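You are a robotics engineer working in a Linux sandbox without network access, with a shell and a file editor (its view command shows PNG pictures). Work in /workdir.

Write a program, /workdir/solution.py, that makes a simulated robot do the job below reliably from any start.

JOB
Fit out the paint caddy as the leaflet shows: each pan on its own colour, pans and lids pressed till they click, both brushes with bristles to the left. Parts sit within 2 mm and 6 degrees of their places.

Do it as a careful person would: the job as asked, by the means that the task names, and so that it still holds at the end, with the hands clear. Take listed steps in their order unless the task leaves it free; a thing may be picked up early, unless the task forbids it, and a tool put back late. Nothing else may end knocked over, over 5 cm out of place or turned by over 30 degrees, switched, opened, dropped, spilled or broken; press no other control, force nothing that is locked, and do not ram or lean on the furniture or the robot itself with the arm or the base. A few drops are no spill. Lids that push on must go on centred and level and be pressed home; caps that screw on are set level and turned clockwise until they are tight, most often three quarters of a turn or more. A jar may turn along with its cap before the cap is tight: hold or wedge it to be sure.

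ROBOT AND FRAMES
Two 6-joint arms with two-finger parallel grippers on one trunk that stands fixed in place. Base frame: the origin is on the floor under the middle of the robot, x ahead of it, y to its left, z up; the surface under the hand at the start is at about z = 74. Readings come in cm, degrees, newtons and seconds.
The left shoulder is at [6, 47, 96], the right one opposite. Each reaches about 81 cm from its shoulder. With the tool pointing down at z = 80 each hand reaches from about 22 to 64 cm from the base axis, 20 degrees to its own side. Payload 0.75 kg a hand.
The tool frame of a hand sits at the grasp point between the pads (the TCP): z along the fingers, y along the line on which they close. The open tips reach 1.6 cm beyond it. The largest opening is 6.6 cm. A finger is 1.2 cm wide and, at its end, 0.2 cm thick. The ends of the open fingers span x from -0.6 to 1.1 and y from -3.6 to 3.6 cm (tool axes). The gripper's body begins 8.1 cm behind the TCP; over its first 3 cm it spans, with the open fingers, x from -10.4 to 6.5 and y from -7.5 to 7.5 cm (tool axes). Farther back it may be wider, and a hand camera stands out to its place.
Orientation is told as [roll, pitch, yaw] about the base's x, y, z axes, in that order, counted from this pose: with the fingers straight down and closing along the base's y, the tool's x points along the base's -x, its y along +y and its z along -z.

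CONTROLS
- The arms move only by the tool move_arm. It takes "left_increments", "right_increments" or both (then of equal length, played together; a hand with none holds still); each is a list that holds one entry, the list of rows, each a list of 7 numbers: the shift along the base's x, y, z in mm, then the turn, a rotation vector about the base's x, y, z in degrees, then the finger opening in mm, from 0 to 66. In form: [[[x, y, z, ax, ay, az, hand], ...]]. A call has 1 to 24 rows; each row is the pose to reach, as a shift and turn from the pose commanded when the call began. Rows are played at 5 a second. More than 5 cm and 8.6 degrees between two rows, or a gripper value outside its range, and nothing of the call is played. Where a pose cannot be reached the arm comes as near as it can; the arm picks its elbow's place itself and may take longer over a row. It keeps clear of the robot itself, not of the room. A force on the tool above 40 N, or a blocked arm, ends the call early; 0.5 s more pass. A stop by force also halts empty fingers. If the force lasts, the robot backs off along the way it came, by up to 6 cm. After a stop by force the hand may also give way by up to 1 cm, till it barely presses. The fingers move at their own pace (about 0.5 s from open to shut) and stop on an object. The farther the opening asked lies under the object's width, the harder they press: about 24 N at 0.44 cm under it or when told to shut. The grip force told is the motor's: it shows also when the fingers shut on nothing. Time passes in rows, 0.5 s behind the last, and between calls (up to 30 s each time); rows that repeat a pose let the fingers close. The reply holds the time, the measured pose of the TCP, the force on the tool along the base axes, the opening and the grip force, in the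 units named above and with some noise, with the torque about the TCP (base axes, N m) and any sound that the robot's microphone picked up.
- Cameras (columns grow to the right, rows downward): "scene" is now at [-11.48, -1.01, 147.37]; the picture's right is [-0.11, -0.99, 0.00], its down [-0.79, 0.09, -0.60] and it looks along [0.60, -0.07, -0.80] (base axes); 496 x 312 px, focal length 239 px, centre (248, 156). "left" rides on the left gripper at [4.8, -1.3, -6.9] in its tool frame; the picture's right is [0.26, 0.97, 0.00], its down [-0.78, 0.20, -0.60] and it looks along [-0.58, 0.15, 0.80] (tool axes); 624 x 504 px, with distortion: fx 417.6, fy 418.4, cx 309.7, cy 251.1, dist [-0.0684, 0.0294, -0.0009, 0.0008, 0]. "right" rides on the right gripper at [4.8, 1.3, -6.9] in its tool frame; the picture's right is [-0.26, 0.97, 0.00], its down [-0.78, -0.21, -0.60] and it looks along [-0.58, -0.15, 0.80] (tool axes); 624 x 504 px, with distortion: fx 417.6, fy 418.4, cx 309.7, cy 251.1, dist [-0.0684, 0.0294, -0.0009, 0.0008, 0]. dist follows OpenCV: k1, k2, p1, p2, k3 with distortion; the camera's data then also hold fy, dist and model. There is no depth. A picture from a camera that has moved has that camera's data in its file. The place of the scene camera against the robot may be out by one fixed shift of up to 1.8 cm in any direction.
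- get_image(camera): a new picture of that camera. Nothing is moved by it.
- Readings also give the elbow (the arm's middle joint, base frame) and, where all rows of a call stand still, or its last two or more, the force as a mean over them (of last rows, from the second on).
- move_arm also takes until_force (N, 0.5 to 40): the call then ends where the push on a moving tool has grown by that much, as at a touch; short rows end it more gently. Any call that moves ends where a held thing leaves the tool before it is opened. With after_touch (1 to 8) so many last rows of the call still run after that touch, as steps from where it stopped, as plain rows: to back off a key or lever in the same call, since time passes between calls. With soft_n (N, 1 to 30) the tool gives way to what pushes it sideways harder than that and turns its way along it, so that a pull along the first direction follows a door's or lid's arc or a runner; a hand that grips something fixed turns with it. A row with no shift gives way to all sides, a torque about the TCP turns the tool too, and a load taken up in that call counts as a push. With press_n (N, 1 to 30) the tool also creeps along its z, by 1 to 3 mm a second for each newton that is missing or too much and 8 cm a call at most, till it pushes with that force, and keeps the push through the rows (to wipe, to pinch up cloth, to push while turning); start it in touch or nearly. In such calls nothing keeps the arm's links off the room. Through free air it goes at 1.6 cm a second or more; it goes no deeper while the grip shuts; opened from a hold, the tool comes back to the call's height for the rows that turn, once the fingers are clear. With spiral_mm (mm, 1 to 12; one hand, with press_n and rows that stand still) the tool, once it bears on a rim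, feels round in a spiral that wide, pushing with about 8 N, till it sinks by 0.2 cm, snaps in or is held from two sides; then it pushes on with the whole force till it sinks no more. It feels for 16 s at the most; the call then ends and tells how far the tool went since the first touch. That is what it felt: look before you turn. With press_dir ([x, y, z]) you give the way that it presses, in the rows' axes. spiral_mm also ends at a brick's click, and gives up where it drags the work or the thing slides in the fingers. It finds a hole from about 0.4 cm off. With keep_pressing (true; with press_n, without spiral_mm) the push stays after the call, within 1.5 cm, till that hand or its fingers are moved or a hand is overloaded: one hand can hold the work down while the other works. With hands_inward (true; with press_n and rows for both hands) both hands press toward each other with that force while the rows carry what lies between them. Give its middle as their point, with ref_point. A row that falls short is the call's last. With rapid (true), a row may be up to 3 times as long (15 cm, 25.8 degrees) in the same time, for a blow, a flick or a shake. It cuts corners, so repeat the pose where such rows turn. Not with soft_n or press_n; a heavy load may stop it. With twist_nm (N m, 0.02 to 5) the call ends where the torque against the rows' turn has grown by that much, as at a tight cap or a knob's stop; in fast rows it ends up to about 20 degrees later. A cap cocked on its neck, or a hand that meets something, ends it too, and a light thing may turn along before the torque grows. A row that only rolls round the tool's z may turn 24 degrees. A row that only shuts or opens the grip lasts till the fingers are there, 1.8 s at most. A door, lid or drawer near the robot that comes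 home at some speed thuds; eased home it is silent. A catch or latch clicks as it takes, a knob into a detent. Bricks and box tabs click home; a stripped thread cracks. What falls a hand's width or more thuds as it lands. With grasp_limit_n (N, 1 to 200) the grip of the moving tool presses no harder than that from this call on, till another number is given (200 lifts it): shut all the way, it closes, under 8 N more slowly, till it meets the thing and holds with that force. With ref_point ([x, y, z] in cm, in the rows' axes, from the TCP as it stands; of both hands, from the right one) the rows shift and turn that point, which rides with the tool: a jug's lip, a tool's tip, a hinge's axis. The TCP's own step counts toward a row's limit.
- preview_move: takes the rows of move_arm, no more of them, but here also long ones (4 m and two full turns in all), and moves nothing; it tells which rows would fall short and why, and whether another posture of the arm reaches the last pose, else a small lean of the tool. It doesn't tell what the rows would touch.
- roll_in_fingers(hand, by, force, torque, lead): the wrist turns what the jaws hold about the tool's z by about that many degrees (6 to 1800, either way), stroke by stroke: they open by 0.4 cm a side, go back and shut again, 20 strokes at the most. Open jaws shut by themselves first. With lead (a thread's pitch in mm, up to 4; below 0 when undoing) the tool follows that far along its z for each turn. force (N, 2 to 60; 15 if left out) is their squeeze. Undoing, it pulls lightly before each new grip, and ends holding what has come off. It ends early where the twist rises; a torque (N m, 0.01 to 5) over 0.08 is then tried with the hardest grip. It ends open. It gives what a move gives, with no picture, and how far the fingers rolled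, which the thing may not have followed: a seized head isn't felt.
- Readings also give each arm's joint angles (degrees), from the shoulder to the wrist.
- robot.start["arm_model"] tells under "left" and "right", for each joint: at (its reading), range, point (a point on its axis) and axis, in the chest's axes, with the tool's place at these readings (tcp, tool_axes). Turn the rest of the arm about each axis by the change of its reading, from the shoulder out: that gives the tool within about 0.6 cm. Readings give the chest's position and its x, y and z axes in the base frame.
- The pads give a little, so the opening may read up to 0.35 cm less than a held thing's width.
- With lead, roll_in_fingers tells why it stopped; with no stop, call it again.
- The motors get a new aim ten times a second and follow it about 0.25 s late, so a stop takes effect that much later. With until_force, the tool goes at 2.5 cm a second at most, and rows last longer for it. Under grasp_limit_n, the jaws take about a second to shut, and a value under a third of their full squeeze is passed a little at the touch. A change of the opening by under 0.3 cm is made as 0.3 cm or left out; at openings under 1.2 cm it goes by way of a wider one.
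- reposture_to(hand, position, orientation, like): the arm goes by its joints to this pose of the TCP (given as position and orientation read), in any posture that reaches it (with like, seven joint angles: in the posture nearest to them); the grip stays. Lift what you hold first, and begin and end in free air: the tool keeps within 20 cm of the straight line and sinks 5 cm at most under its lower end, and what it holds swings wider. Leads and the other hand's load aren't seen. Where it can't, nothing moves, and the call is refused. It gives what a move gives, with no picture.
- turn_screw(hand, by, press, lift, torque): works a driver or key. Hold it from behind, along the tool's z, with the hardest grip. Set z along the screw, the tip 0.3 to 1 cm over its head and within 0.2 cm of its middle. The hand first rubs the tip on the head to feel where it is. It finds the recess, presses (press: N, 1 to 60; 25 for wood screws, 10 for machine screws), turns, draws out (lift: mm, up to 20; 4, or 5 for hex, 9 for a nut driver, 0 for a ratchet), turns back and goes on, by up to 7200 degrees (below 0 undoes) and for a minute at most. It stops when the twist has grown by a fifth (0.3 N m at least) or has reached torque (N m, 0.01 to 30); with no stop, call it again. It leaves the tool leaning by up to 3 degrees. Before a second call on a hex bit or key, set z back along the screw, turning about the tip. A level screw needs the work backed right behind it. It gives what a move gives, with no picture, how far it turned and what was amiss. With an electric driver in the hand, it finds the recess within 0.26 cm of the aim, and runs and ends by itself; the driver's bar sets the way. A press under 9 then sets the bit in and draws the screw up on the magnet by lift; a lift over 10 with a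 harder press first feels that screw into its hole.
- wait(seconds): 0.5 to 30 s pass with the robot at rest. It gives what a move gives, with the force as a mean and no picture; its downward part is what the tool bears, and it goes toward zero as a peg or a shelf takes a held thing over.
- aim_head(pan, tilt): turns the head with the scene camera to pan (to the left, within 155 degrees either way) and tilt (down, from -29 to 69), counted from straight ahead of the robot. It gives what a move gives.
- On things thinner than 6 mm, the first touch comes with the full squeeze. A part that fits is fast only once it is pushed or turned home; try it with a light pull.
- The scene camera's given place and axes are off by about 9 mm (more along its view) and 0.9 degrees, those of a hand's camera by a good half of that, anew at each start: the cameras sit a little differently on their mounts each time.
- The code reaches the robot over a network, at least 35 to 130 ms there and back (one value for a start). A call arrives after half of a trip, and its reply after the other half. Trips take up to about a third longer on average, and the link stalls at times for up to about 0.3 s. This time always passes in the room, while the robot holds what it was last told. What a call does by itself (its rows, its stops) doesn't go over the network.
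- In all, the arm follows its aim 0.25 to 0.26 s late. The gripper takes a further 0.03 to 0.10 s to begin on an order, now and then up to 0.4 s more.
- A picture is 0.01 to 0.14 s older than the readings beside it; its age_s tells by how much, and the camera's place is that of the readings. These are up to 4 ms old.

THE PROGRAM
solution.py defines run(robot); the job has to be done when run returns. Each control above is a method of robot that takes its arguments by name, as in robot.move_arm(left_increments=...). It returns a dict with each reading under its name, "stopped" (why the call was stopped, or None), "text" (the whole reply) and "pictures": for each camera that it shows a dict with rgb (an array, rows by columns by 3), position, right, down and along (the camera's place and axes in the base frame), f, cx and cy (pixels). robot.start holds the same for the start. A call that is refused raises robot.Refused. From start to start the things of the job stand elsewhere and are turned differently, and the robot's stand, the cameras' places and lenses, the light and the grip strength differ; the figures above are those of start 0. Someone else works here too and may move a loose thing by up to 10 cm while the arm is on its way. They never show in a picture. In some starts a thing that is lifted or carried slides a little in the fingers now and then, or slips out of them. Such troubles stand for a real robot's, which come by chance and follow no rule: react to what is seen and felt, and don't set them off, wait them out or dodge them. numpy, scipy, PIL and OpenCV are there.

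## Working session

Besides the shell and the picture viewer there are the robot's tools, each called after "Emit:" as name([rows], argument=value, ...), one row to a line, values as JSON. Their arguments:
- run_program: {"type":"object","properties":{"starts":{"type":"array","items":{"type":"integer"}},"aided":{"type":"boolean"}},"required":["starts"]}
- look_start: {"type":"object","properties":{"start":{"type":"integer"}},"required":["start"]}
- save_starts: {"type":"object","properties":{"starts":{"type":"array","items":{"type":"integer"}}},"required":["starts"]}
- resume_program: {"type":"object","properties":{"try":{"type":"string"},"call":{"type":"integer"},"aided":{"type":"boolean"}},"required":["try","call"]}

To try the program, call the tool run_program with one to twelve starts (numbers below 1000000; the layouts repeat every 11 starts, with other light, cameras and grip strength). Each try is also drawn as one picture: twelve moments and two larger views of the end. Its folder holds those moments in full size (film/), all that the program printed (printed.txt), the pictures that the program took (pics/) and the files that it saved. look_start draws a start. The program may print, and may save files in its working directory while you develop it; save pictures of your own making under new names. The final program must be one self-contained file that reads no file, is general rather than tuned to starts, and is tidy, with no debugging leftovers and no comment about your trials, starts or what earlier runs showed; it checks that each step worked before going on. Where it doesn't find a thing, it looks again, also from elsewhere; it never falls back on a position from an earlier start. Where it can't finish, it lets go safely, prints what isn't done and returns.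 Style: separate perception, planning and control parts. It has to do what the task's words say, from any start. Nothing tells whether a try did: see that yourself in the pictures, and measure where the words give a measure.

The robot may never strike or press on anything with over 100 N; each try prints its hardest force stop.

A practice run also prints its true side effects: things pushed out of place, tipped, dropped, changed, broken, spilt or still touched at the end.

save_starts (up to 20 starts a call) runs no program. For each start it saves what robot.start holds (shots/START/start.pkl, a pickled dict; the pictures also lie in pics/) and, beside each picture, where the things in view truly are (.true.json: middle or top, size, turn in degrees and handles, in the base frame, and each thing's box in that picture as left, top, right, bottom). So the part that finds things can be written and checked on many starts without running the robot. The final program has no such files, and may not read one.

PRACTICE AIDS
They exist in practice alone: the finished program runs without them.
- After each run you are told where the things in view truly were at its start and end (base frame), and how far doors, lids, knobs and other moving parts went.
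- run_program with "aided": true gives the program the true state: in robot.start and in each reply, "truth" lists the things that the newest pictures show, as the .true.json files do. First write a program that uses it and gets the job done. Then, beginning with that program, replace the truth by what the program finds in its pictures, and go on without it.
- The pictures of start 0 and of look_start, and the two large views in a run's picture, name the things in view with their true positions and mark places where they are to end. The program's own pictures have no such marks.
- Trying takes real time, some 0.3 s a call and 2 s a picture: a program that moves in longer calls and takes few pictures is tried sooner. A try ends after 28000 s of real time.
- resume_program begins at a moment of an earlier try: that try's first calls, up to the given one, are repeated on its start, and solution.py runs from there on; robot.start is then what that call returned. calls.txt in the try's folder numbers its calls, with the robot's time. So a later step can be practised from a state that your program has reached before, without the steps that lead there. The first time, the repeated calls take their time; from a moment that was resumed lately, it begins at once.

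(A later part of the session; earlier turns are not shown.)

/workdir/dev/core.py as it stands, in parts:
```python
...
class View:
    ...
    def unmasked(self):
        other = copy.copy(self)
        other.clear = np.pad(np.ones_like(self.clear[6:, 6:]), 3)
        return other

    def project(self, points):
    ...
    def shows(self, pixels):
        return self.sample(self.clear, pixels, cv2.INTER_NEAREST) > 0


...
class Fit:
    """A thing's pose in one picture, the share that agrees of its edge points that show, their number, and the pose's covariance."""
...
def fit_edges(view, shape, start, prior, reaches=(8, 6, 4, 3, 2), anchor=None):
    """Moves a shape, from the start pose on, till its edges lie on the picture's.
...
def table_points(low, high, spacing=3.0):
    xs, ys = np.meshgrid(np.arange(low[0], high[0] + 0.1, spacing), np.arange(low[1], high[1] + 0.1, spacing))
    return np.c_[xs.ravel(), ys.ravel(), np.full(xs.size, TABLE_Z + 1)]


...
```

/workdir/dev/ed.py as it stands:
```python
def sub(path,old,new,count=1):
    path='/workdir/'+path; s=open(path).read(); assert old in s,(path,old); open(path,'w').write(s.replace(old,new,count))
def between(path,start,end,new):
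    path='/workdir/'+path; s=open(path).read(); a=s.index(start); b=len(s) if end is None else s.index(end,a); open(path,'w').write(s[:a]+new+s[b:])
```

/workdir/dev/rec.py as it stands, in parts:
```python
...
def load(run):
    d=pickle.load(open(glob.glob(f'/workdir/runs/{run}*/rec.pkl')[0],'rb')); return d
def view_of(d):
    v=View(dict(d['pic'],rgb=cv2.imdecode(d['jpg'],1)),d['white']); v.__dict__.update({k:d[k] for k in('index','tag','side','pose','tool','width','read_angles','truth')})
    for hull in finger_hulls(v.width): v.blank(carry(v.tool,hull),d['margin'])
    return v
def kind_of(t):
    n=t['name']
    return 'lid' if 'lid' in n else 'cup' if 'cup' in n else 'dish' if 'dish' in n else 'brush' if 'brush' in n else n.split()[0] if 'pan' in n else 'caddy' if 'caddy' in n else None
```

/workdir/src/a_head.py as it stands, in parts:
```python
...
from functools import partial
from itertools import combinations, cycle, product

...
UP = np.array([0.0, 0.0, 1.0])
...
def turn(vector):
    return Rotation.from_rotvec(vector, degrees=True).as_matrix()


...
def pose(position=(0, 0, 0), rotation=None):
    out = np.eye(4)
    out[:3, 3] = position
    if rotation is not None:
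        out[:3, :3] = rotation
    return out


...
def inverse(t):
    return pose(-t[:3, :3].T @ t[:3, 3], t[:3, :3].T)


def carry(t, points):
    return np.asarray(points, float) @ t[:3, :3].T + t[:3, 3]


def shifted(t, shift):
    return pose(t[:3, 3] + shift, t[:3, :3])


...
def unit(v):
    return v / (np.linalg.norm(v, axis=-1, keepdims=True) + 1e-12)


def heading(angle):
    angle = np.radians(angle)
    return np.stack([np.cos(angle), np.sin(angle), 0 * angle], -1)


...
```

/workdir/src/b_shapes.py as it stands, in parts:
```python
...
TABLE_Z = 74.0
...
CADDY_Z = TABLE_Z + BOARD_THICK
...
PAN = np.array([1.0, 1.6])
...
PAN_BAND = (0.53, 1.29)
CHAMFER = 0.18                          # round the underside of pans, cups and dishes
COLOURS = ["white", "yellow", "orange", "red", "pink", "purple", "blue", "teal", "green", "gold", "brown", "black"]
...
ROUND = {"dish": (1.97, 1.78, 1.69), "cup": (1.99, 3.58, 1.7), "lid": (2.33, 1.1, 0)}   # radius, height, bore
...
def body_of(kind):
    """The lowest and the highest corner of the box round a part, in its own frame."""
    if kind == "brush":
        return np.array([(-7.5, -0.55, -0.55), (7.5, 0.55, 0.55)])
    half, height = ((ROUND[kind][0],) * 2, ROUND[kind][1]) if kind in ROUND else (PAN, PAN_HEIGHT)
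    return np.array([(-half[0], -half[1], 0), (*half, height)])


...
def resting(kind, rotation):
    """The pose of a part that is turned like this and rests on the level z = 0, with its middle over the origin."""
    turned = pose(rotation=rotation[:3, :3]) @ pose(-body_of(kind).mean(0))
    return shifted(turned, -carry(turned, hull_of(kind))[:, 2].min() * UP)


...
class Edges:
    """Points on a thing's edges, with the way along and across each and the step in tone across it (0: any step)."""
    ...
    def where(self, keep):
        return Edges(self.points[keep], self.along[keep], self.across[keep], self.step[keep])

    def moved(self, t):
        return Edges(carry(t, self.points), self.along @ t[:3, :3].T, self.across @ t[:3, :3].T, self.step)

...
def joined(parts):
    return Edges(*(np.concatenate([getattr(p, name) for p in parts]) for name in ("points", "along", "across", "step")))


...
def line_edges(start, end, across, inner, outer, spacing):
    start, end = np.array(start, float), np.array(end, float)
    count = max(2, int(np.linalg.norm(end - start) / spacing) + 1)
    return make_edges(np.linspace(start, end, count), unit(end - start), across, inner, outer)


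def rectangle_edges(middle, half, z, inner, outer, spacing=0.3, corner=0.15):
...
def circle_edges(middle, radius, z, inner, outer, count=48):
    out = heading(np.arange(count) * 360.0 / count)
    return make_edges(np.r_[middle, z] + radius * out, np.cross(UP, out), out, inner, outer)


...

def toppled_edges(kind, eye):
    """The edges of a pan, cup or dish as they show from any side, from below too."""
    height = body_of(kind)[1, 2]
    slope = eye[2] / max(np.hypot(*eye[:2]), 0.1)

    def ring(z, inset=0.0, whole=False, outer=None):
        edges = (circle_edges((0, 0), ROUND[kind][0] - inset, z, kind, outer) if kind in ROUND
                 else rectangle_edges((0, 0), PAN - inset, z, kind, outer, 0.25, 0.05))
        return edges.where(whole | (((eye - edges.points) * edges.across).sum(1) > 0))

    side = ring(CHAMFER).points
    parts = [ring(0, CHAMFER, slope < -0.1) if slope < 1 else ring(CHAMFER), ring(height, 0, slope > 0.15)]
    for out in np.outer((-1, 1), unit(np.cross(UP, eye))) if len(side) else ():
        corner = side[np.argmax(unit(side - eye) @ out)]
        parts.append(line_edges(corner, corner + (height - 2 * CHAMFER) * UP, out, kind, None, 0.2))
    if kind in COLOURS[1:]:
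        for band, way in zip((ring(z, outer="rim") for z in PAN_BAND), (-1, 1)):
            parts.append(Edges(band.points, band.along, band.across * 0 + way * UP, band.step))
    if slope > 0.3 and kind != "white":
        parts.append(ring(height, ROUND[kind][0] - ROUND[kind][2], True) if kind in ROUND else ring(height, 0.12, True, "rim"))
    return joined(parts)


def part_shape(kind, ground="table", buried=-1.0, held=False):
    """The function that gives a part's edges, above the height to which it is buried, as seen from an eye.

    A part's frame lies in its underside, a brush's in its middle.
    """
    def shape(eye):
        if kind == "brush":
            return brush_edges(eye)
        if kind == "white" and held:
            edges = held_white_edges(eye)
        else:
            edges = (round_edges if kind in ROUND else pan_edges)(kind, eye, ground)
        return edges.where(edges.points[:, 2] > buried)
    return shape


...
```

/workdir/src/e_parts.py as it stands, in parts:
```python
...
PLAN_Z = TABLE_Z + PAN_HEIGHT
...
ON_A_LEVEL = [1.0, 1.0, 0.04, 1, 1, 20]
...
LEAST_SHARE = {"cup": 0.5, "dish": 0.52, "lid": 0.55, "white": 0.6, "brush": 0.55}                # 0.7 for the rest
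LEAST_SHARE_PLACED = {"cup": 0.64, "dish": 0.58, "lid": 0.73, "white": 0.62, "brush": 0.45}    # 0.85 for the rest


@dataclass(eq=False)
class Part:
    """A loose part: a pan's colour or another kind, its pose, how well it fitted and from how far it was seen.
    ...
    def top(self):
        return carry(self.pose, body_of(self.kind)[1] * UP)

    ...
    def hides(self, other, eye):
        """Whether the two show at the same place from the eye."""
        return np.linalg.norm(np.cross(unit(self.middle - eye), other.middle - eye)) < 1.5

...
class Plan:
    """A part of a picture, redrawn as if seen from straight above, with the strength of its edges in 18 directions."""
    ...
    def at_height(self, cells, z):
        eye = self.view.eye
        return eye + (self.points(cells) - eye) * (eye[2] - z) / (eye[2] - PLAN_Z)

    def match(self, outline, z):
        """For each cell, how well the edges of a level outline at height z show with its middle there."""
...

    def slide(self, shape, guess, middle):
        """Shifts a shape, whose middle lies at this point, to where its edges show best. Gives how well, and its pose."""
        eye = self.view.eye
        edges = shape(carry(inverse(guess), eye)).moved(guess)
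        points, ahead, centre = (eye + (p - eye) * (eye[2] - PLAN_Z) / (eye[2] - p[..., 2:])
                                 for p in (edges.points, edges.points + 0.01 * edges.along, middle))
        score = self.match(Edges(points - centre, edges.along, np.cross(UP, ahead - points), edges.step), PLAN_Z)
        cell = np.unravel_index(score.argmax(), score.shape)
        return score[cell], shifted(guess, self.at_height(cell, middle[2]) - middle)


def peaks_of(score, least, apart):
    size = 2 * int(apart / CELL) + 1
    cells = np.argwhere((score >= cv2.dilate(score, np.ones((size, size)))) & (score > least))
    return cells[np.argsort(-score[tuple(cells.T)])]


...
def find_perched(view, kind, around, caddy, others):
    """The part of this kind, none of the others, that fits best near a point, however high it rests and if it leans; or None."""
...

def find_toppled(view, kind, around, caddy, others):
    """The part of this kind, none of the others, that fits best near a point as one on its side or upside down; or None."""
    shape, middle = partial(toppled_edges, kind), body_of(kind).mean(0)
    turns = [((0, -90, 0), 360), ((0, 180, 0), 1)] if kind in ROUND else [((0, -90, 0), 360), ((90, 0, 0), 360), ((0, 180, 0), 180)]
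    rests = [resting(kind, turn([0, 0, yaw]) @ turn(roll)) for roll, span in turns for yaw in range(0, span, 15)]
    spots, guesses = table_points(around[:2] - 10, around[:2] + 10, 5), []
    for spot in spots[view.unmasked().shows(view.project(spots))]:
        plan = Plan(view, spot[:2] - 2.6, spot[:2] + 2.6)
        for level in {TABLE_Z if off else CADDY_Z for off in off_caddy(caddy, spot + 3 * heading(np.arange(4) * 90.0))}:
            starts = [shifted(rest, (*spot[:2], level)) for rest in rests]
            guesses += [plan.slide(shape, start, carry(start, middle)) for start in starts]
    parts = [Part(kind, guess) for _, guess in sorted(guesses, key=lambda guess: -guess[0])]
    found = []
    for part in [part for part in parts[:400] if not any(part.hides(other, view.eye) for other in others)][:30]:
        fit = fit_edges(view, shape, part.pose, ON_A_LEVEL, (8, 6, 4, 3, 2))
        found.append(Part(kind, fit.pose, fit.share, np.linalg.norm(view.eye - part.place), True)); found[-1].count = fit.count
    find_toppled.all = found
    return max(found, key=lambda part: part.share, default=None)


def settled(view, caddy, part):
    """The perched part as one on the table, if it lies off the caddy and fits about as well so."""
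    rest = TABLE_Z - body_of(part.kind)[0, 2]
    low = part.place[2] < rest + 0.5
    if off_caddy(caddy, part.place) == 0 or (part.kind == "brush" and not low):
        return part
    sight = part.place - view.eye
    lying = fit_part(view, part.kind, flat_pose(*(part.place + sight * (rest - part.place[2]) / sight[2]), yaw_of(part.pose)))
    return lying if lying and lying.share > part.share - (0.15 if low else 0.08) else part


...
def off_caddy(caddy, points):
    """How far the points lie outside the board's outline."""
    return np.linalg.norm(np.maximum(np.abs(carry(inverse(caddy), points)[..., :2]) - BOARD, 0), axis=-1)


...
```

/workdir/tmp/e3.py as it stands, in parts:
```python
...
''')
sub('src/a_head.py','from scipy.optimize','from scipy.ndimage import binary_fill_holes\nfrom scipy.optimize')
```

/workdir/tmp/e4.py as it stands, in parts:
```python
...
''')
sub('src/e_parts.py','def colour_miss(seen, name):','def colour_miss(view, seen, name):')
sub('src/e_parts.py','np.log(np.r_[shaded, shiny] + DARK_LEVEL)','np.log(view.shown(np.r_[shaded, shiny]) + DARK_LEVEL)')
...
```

View /workdir/tmp/a.png

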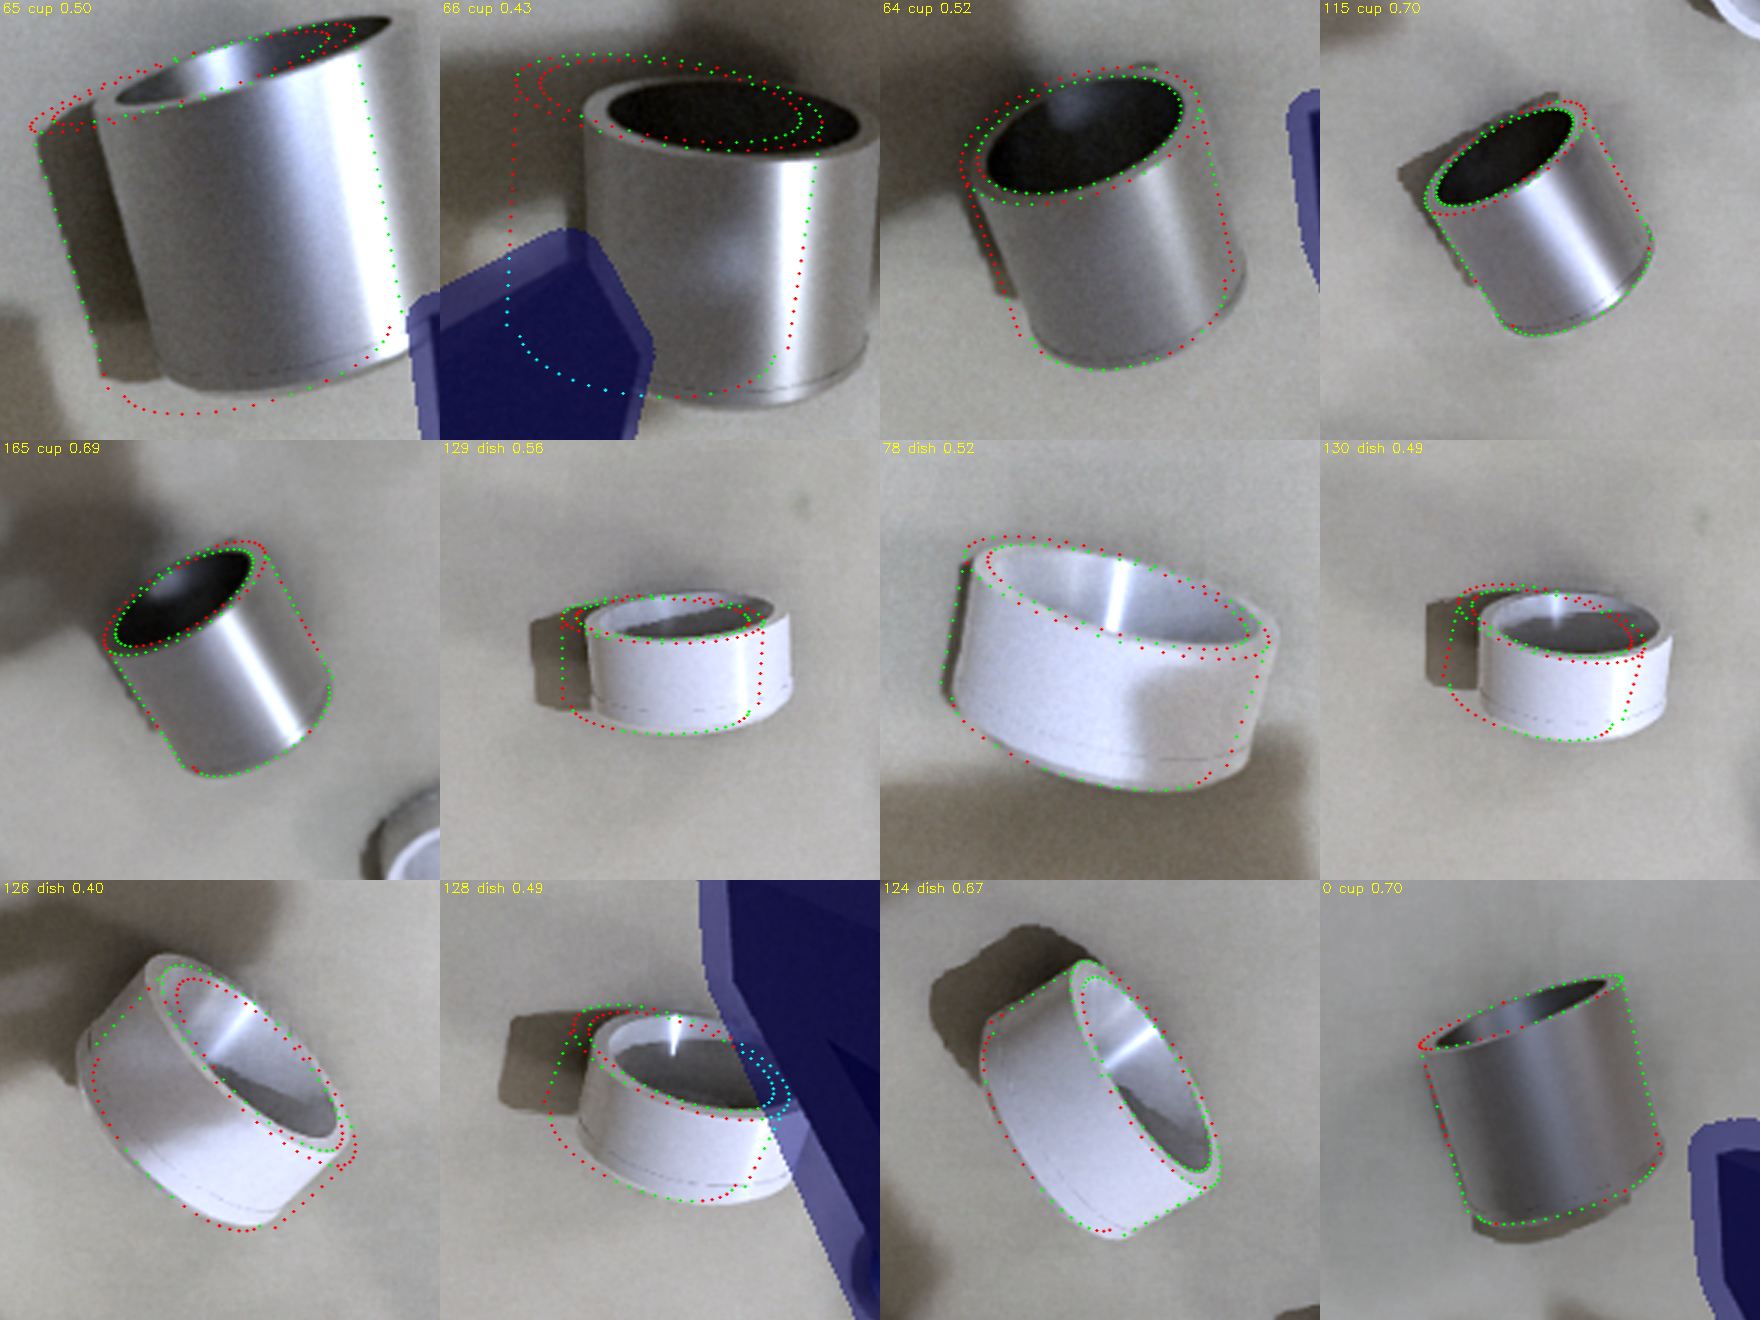

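```bash
cd /workdir && python3 - <<'E'
import sys; sys.path.insert(0,'dev')
from ed import *
between('src/b_shapes.py','def toppled_edges(','def part_shape(kind,','''def toppled_edges(kind, eye):
    """The edges of a pan, cup or dish as they show from any side, from below too."""
    height, slope = body_of(kind)[1, 2], eye[2] / max(np.hypot(*eye[:2]), 0.1)
    rim = ROUND[kind][0] - ROUND[kind][2] if kind in ROUND else 0.12

    def ring(z, inset=0.0, near=True, far=False, outer=None):
        edges = (circle_edges((0, 0), ROUND[kind][0] - inset, z, kind, outer) if kind in ROUND
                 else rectangle_edges((0, 0), PAN - inset, z, kind, outer, 0.25, 0.05))
        return edges.where(np.where(((eye - edges.points) * edges.across).sum(1) > 0, near, far))

    parts = [ring(0, CHAMFER, far=slope < -0.1) if abs(slope) < 1 else ring(CHAMFER, far=slope < 0)]
    if slope > 0.2 and kind != "white":
        parts += [ring(height, near=False, far=True), ring(height, rim, far=True, outer=None if kind in ROUND else "rim")]
    else:
        parts.append(ring(height, far=slope > 0.12))
    wall = ring(CHAMFER).points
    for out in np.outer((-1, 1), unit(np.cross(UP, eye))) if len(wall) else ():
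        corner = wall[np.argmax(unit(wall - eye) @ out)]
        parts.append(line_edges(corner, corner + (height - 2 * CHAMFER) * UP, out, kind, None, 0.2))
    for z, way in zip(PAN_BAND, (-1, 1)) if kind in COLOURS[1:] else ():
        band = ring(z, outer="rim")
        parts.append(Edges(band.points, band.along, band.across * 0 + way * UP, band.step))
    return joined(parts)


''')
between('src/e_parts.py','def find_toppled(','def settled(','''def toppled_guesses(view, kind, around, caddy):
    """Ways in which a part might lie near a point, on its side or upside down, on the table or the caddy; the best first."""
    rolls = [((0, -90, 0), 360), ((0, 180, 0), 1)] if kind in ROUND else [((0, -90, 0), 360), ((90, 0, 0), 360), ((0, 180, 0), 180)]
    rests = [resting(kind, turn([0, 0, yaw]) @ turn(roll)) for roll, span in rolls for yaw in range(0, span, 15)]
    spots, rated = table_points(around[:2] - 10, around[:2] + 10, 5), []
    for spot in spots[view.unmasked().shows(view.project(spots))]:
        plan = Plan(view, spot[:2] - 2.6, spot[:2] + 2.6)
        levels = {TABLE_Z if off else CADDY_Z for off in off_caddy(caddy, spot + 3 * heading(np.arange(4) * 90.0))}
        rated += [plan.slide(Part(kind, shifted(rest, (*spot[:2], level)))) for level, rest in product(levels, rests)]
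    return [part for _, part in sorted(rated, key=lambda item: -item[0])]


def find_toppled(view, kind, around, caddy, others):
    """The part of this kind, none of the others, that fits best near a point, if it fits best as a toppled one; or None."""
    def fitted(starts, reaches):
        fits = [fit_edges(view, partial(toppled_edges, kind), start, ON_A_LEVEL, reaches) for start in starts]
        return max(fits, key=lambda fit: fit.count * (fit.share - 0.5), default=Fit(np.eye(4)))

    guesses = (part.pose for part in toppled_guesses(view, kind, around, caddy) if not any(part.hides(other, view.eye) for other in others))
    rough, middle = fitted(islice(guesses, 30), (8, 6, 4, 3, 2)).pose, body_of(kind).mean(0)
    ways = [rough, rough @ pose(middle, turn([180, 0, 0])) @ pose(-middle)]
    fit = fitted([shifted(way, shift) for way in ways for shift in (0, *0.15 * heading(np.arange(6) * 60.0))], (6, 4, 3, 2))
    part = Part(kind, fit.pose, fit.share, np.linalg.norm(view.eye - fit.pose[:3, 3]), True)
    find_toppled.last = part, fit.count
    return part if part.toppled and fit.share > LEAST_SHARE_TOPPLED and fit.count > 55 else None


''')
between('src/e_parts.py','    def slide(','def peaks_of','''    def slide(self, part):
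        """Shifts a toppled part to where its edges show best. Gives how well they show, and the part there."""
        eye = self.view.eye
        edges = toppled_edges(part.kind, carry(inverse(part.pose), eye)).moved(part.pose)
        points, ahead, middle = (eye + (p - eye) * (eye[2] - PLAN_Z) / (eye[2] - p[..., 2:])
                                 for p in (edges.points, edges.points + 0.01 * edges.along, part.middle))
        score = self.match(Edges(points - middle, edges.along, np.cross(UP, ahead - points), edges.step), PLAN_Z)
        cell = np.unravel_index(score.argmax(), score.shape)
        return score[cell], Part(part.kind, shifted(part.pose, self.at_height(cell, part.middle[2]) - part.middle))


''')
sub('src/e_parts.py','''# 0.85 for the rest
''','''# 0.85 for the rest
LEAST_SHARE_TOPPLED = 0.72
''')
sub('src/a_head.py','combinations, cycle, product','combinations, cycle, islice, product')
E
./build.sh; cat > tmp/top1.py <<'E'
import sys; sys.path.insert(0,'/workdir/dev')
from rec import *
from multiprocessing import Pool
S=pickle.load(open('/workdir/tmp/top.pkl','rb'))
def one(i):
    s=S[i]; v=view_of(s); kind=s['kind']; e=Part(kind,s['expect']); others=[Part(k,p) for k,p in s['others']]
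    if not v.shows(v.project(e.middle)[None])[0]: return None
    find_toppled(v,kind,s['target'],s['caddy'],others); p,n=find_toppled.last
    u=find_perched(v,kind,s['target'],s['caddy'],others)
    ang=np.degrees(np.arccos(np.clip(p.pose[:3,2]@e.pose[:3,2],-1,1))); d=np.linalg.norm(p.middle-e.middle)
    tr=[np.linalg.norm(p.middle-t['centre']) for t in s['truth'] if kind_of(t)==kind]
    eye=carry(inverse(e.pose),v.eye)
    return f"{'pan' if kind in COLOURS[1:] else kind} {s['label']} {p.share:.2f} n{n} d{d:.1f} t{min(tr,default=9):.2f} a{ang:.0f} sl{eye[2]/np.hypot(*eye[:2]):.1f} up{u.share if u else 0:.2f} #{i}"+('' if d<2.2 and ang<20 else ' XXX')
if __name__=='__main__':
    ids=[i for i,s in enumerate(S) if s['kind'] in ROUND or i%3==1]
    with Pool(2) as P: R=P.map(one,ids,2)
    for r in sorted(filter(None,R)): print(r)
E
time python3 tmp/top1.py
```

```text
cup over 0.75 n102 d0.8 t0.41 a1 sl-2.0 up0.00 #172
cup over 0.80 n103 d0.4 t0.48 a1 sl-2.1 up0.00 #121
cup over 0.83 n101 d0.4 t0.45 a1 sl-2.2 up0.00 #122
cup over 0.83 n103 d0.4 t0.39 a1 sl-1.3 up0.67 #68
cup over 0.83 n103 d0.4 t0.49 a0 sl-2.2 up0.74 #123
cup over 0.85 n103 d0.8 t0.39 a1 sl-2.1 up0.81 #173
cup over 0.85 n104 d0.9 t0.40 a0 sl-1.6 up0.00 #175
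cup over 0.85 n88 d0.2 t0.40 a1 sl-1.5 up0.00 #11
cup over 0.88 n102 d0.4 t0.43 a0 sl-2.3 up0.00 #71
cup over 0.88 n104 d0.8 t0.41 a1 sl-1.2 up0.65 #174
cup over 0.89 n104 d0.2 t0.40 a0 sl-1.5 up0.73 #9
cup over 0.89 n104 d0.5 t0.56 a0 sl-1.3 up0.73 #120
cup over 0.91 n104 d0.2 t0.39 a1 sl-1.4 up0.77 #10
cup over 0.91 n104 d0.4 t0.43 a1 sl-1.6 up0.79 #70
cup over 0.91 n105 d0.2 t0.39 a0 sl-1.1 up0.74 #8
cup over 0.93 n105 d0.4 t0.39 a1 sl-1.1 up0.72 #69
cup side 0.51 n108 d10.9 t1.76 a99 sl0.5 up0.00 #117 XXX
cup side 0.54 n130 d9.9 t9.63 a19 sl0.5 up0.00 #167 XXX
cup side 0.55 n80 d1.2 t0.50 a179 sl0.1 up0.00 #113 XXX
cup side 0.72 n130 d0.6 t0.68 a1 sl0.6 up0.00 #165
cup side 0.75 n114 d0.7 t0.43 a179 sl0.0 up0.00 #118 XXX
cup side 0.77 n104 d0.7 t0.42 a2 sl-0.1 up0.00 #116
cup side 0.77 n111 d0.3 t0.52 a0 sl0.7 up0.00 #7
cup side 0.78 n130 d0.5 t0.43 a1 sl0.3 up0.73 #0
cup side 0.79 n130 d0.5 t0.52 a1 sl0.6 up0.66 #114
cup side 0.79 n131 d0.6 t0.69 a1 sl0.6 up0.00 #164
cup side 0.80 n115 d0.9 t0.55 a3 sl0.5 up0.00 #66
cup side 0.80 n123 d0.9 t0.52 a2 sl0.4 up0.00 #65
cup side 0.81 n130 d0.3 t0.44 a1 sl0.4 up0.00 #4
cup side 0.81 n130 d0.5 t0.39 a1 sl0.6 up0.00 #2
cup side 0.81 n130 d0.5 t0.48 a1 sl0.6 up0.82 #115
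cup side 0.81 n130 d0.9 t0.53 a3 sl0.7 up0.00 #64
cup side 0.81 n130 d1.0 t0.35 a1 sl0.4 up0.00 #171
cup side 0.82 n130 d0.3 t0.49 a2 sl0.3 up0.00 #5
cup side 0.82 n130 d1.1 t0.42 a1 sl0.5 up0.00 #168
cup side 0.83 n130 d0.4 t0.58 a1 sl0.5 up0.00 #62
cup side 0.84 n105 d1.0 t0.47 a3 sl0.1 up0.00 #67
cup side 0.84 n130 d0.3 t0.43 a1 sl0.4 up0.00 #6
cup side 0.85 n130 d1.1 t0.40 a1 sl0.7 up0.67 #170
cup side 0.85 n131 d0.4 t0.54 a1 sl0.4 up0.00 #63
cup side 0.85 n131 d0.4 t0.55 a1 sl0.5 up0.00 #61
cup side 0.86 n130 d0.5 t0.38 a1 sl0.6 up0.00 #1
cup side 0.86 n80 d0.5 t0.43 a1 sl0.1 up0.71 #112
cup side 0.87 n130 d1.0 t0.40 a1 sl0.6 up0.00 #169
cup side 0.88 n130 d0.4 t0.55 a1 sl0.2 up0.00 #60
cup side 0.88 n130 d0.7 t0.46 a0 sl0.4 up0.65 #119
cup side 0.89 n104 d0.6 t0.68 a0 sl-0.1 up0.00 #166
cup side 0.89 n131 d0.5 t0.40 a1 sl0.2 up0.78 #3
dish over 0.67 n84 d0.1 t0.44 a0 sl-2.3 up0.00 #185
dish over 0.79 n84 d0.1 t0.46 a0 sl-2.3 up0.00 #184
dish over 0.80 n86 d0.1 t0.49 a1 sl-2.1 up0.00 #81
dish over 0.82 n85 d0.2 t0.48 a1 sl-2.0 up0.00 #80
dish over 0.87 n86 d0.1 t0.50 a1 sl-1.2 up0.00 #83
dish over 0.88 n84 d0.2 t0.41 a1 sl-2.5 up0.00 #187
dish over 0.91 n86 d0.1 t0.44 a1 sl-1.4 up0.00 #186
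dish over 0.93 n83 d0.2 t0.50 a2 sl-2.1 up0.00 #82
dish side 0.70 n112 d1.4 t0.43 a0 sl0.4 up0.00 #124
dish side 0.72 n112 d1.5 t0.40 a0 sl0.5 up0.00 #127
dish side 0.72 n87 d0.8 t0.71 a3 sl0.2 up0.00 #179
dish side 0.73 n112 d0.4 t0.42 a1 sl0.4 up0.00 #73
dish side 0.73 n112 d0.5 t0.52 a1 sl0.4 up0.00 #79
dish side 0.73 n99 d0.4 t0.50 a0 sl0.4 up0.00 #183
dish side 0.74 n112 d0.9 t0.34 a3 sl0.3 up0.00 #14
dish side 0.75 n112 d0.5 t0.51 a0 sl0.4 up0.62 #78
dish side 0.75 n112 d0.9 t0.48 a1 sl0.5 up0.00 #130
dish side 0.76 n112 d0.5 t0.44 a1 sl0.6 up0.00 #18
dish side 0.78 n112 d0.5 t0.45 a1 sl0.6 up0.00 #17
dish side 0.78 n113 d0.8 t0.73 a4 sl0.5 up0.00 #176
dish side 0.78 n89 d0.4 t0.43 a1 sl0.5 up0.59 #74
dish side 0.79 n112 d0.8 t0.39 a2 sl0.4 up0.00 #13
dish side 0.79 n62 d0.8 t0.72 a4 sl0.1 up0.00 #178
dish side 0.80 n112 d0.5 t0.46 a1 sl0.5 up0.00 #19
dish side 0.81 n113 d1.4 t0.44 a0 sl0.5 up0.00 #126
dish side 0.82 n112 d0.9 t0.45 a1 sl0.3 up0.00 #129
dish side 0.82 n112 d1.4 t0.48 a1 sl0.5 up0.00 #125
dish side 0.83 n112 d0.4 t0.48 a1 sl0.7 up0.00 #72
dish side 0.84 n112 d0.4 t0.49 a1 sl0.6 up0.00 #182
dish side 0.85 n112 d0.8 t0.71 a4 sl0.5 up0.00 #177
dish side 0.85 n60 d1.0 t0.48 a179 sl0.6 up0.00 #128 XXX
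dish side 0.88 n112 d0.8 t0.40 a2 sl0.2 up0.00 #12
dish side 0.88 n112 d0.8 t0.51 a1 sl0.4 up0.00 #131
dish side 0.89 n113 d0.4 t0.47 a1 sl0.4 up0.00 #181
dish side 0.90 n87 d0.5 t0.54 a0 sl0.2 up0.00 #77
dish side 0.91 n87 d0.4 t0.50 a1 sl0.2 up0.00 #180
dish side 0.92 n113 d0.5 t0.53 a1 sl0.3 up0.00 #76
dish side 0.92 n60 d0.5 t0.55 a1 sl-0.2 up0.00 #16
dish side 0.92 n62 d0.9 t0.35 a2 sl0.0 up0.00 #15
pan end 0.87 n107 d0.5 t0.26 a2 sl0.7 up0.00 #136
pan end 0.87 n131 d0.4 t9.00 a1 sl0.6 up0.00 #28
pan end 0.89 n93 d0.4 t9.00 a0 sl0.1 up0.00 #31
pan end 0.92 n131 d0.4 t0.66 a1 sl0.4 up0.92 #94
pan end 0.97 n93 d0.3 t0.46 a1 sl0.1 up0.00 #139
pan over 0.65 n117 d0.5 t9.00 a1 sl-2.4 up0.00 #145
pan over 0.67 n117 d0.1 t0.76 a1 sl-2.4 up0.00 #46
pan over 0.68 n93 d0.3 t0.93 a1 sl-1.9 up0.00 #37
pan over 0.81 n78 d0.2 t0.65 a0 sl-1.9 up0.00 #106
pan over 0.83 n117 d0.2 t9.00 a1 sl-3.9 up0.00 #202
pan over 0.84 n117 d0.3 t0.61 a1 sl-2.6 up0.00 #157
pan side 0.38 n106 d0.3 t0.63 a90 sl-0.4 up0.00 #103 XXX
pan side 0.61 n93 d0.8 t1.16 a101 sl-0.0 up0.00 #205 XXX
pan side 0.76 n131 d0.3 t0.73 a2 sl0.5 up0.00 #100
pan side 0.82 n131 d0.1 t1.02 a1 sl0.3 up0.00 #58
pan side 0.83 n131 d0.4 t0.79 a0 sl0.3 up0.00 #34
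pan side 0.85 n131 d0.3 t0.52 a1 sl0.5 up0.00 #154
pan side 0.85 n131 d0.5 t0.48 a1 sl0.5 up0.00 #148
pan side 0.86 n131 d0.2 t0.77 a1 sl0.5 up0.00 #40
pan side 0.86 n131 d0.4 t0.61 a1 sl0.3 up0.00 #109
pan side 0.87 n116 d0.2 t0.75 a1 sl0.6 up0.00 #43
pan side 0.87 n131 d0.4 t0.60 a1 sl0.3 up0.00 #52
pan side 0.88 n116 d0.4 t0.76 a1 sl0.5 up0.00 #49
pan side 0.88 n131 d0.2 t9.00 a0 sl0.6 up0.00 #97
pan side 0.88 n131 d0.3 t0.63 a1 sl0.8 up0.00 #55
pan side 0.88 n131 d0.3 t9.00 a2 sl0.9 up0.00 #196
pan side 0.89 n111 d17.7 t9.00 a160 sl0.1 up0.00 #199 XXX
pan side 0.89 n131 d0.1 t9.00 a1 sl0.3 up0.00 #142
pan side 0.92 n131 d0.3 t0.51 a1 sl0.5 up0.00 #163
pan side 0.93 n114 d0.3 t0.50 a1 sl0.2 up0.00 #160
pan side 0.94 n93 d0.4 t0.49 a0 sl-0.0 up0.00 #151
white over 0.58 n72 d1.0 t1.05 a90 sl-1.3 up0.82 #91 XXX
white over 0.76 n67 d0.2 t1.22 a1 sl-2.2 up0.84 #193
white over 0.77 n75 d0.0 t0.62 a0 sl-2.1 up0.86 #88
white over 0.79 n67 d0.2 t0.92 a0 sl-1.8 up0.94 #25
white side 0.67 n63 d0.2 t0.53 a179 sl0.1 up0.68 #133 XXX
white side 0.69 n51 d0.3 t1.18 a3 sl-0.1 up0.78 #190
white side 0.83 n72 d0.1 t0.68 a1 sl0.4 up0.83 #85
white side 0.88 n51 d0.7 t0.98 a1 sl0.1 up0.68 #22
real	3m37.658s
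user	7m6.454s
sys	0m0.891s
```

```bash
cd /workdir && ls src dev tmp | head -100 && wc -l src/* && cat build.sh
```

```text
dev:
__pycache__
brief.sh
chaos.py
core.py
dbg.py
det.py
driver_chaos.py
driver_far.py
driver_full.py
driver_gain.py
driver_parts.py
driver_topple.py
ed.py
harness.py
layouts.py
lib.py
plantest.py
rec.py
shapecal.py
topple.py
vis.py
xp.py

src:
a_head.py
b_shapes.py
c_view.py
d_caddy.py
e_parts.py
f_arm.py
g_views.py
h_plan.py
i_hand.py
j_job.py

tmp:
a.png
an1.py
an10.py
an11.py
an12.py
an13.py
an14.py
an15.py
an16.py
an17.py
an18.py
an19.py
an2.py
an20.py
an21.py
an22.py
an3.py
an4.py
an5.py
an6.py
an7.py
an8.py
an9.py
b.png
c_008_start9_left.pkl
c_008_start9_right.pkl
c_009_start9_left.pkl
cad.py
calib.pkl
calib.py
clipviews.pkl
cols.npy
e1.py
e2.py
e3.py
e4.py
e5.py
ends.py
g1.py
g2.py
g3.py
g4.py
g5.py
id.npz
lay.py
leaf.py
m0.png
m1.png
meas.py
mock.py
mock1.txt
mont.py
o1.txt
o2.txt
poses9.pkl
r1.py
reach.py
rows.pkl
s_008_start9_left.pkl
s_008_start9_right.pkl
s_009_start9_left.pkl
seq.py
solution_026.py
   101 src/a_head.py
   348 src/b_shapes.py
   225 src/c_view.py
   121 src/d_caddy.py
   345 src/e_parts.py
   263 src/f_arm.py
   104 src/g_views.py
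   375 src/h_plan.py
   252 src/i_hand.py
   336 src/j_job.py
  2470 total
#!/bin/bash
cd /workdir; cat src/[a-z]_*.py > dev/core.py
```

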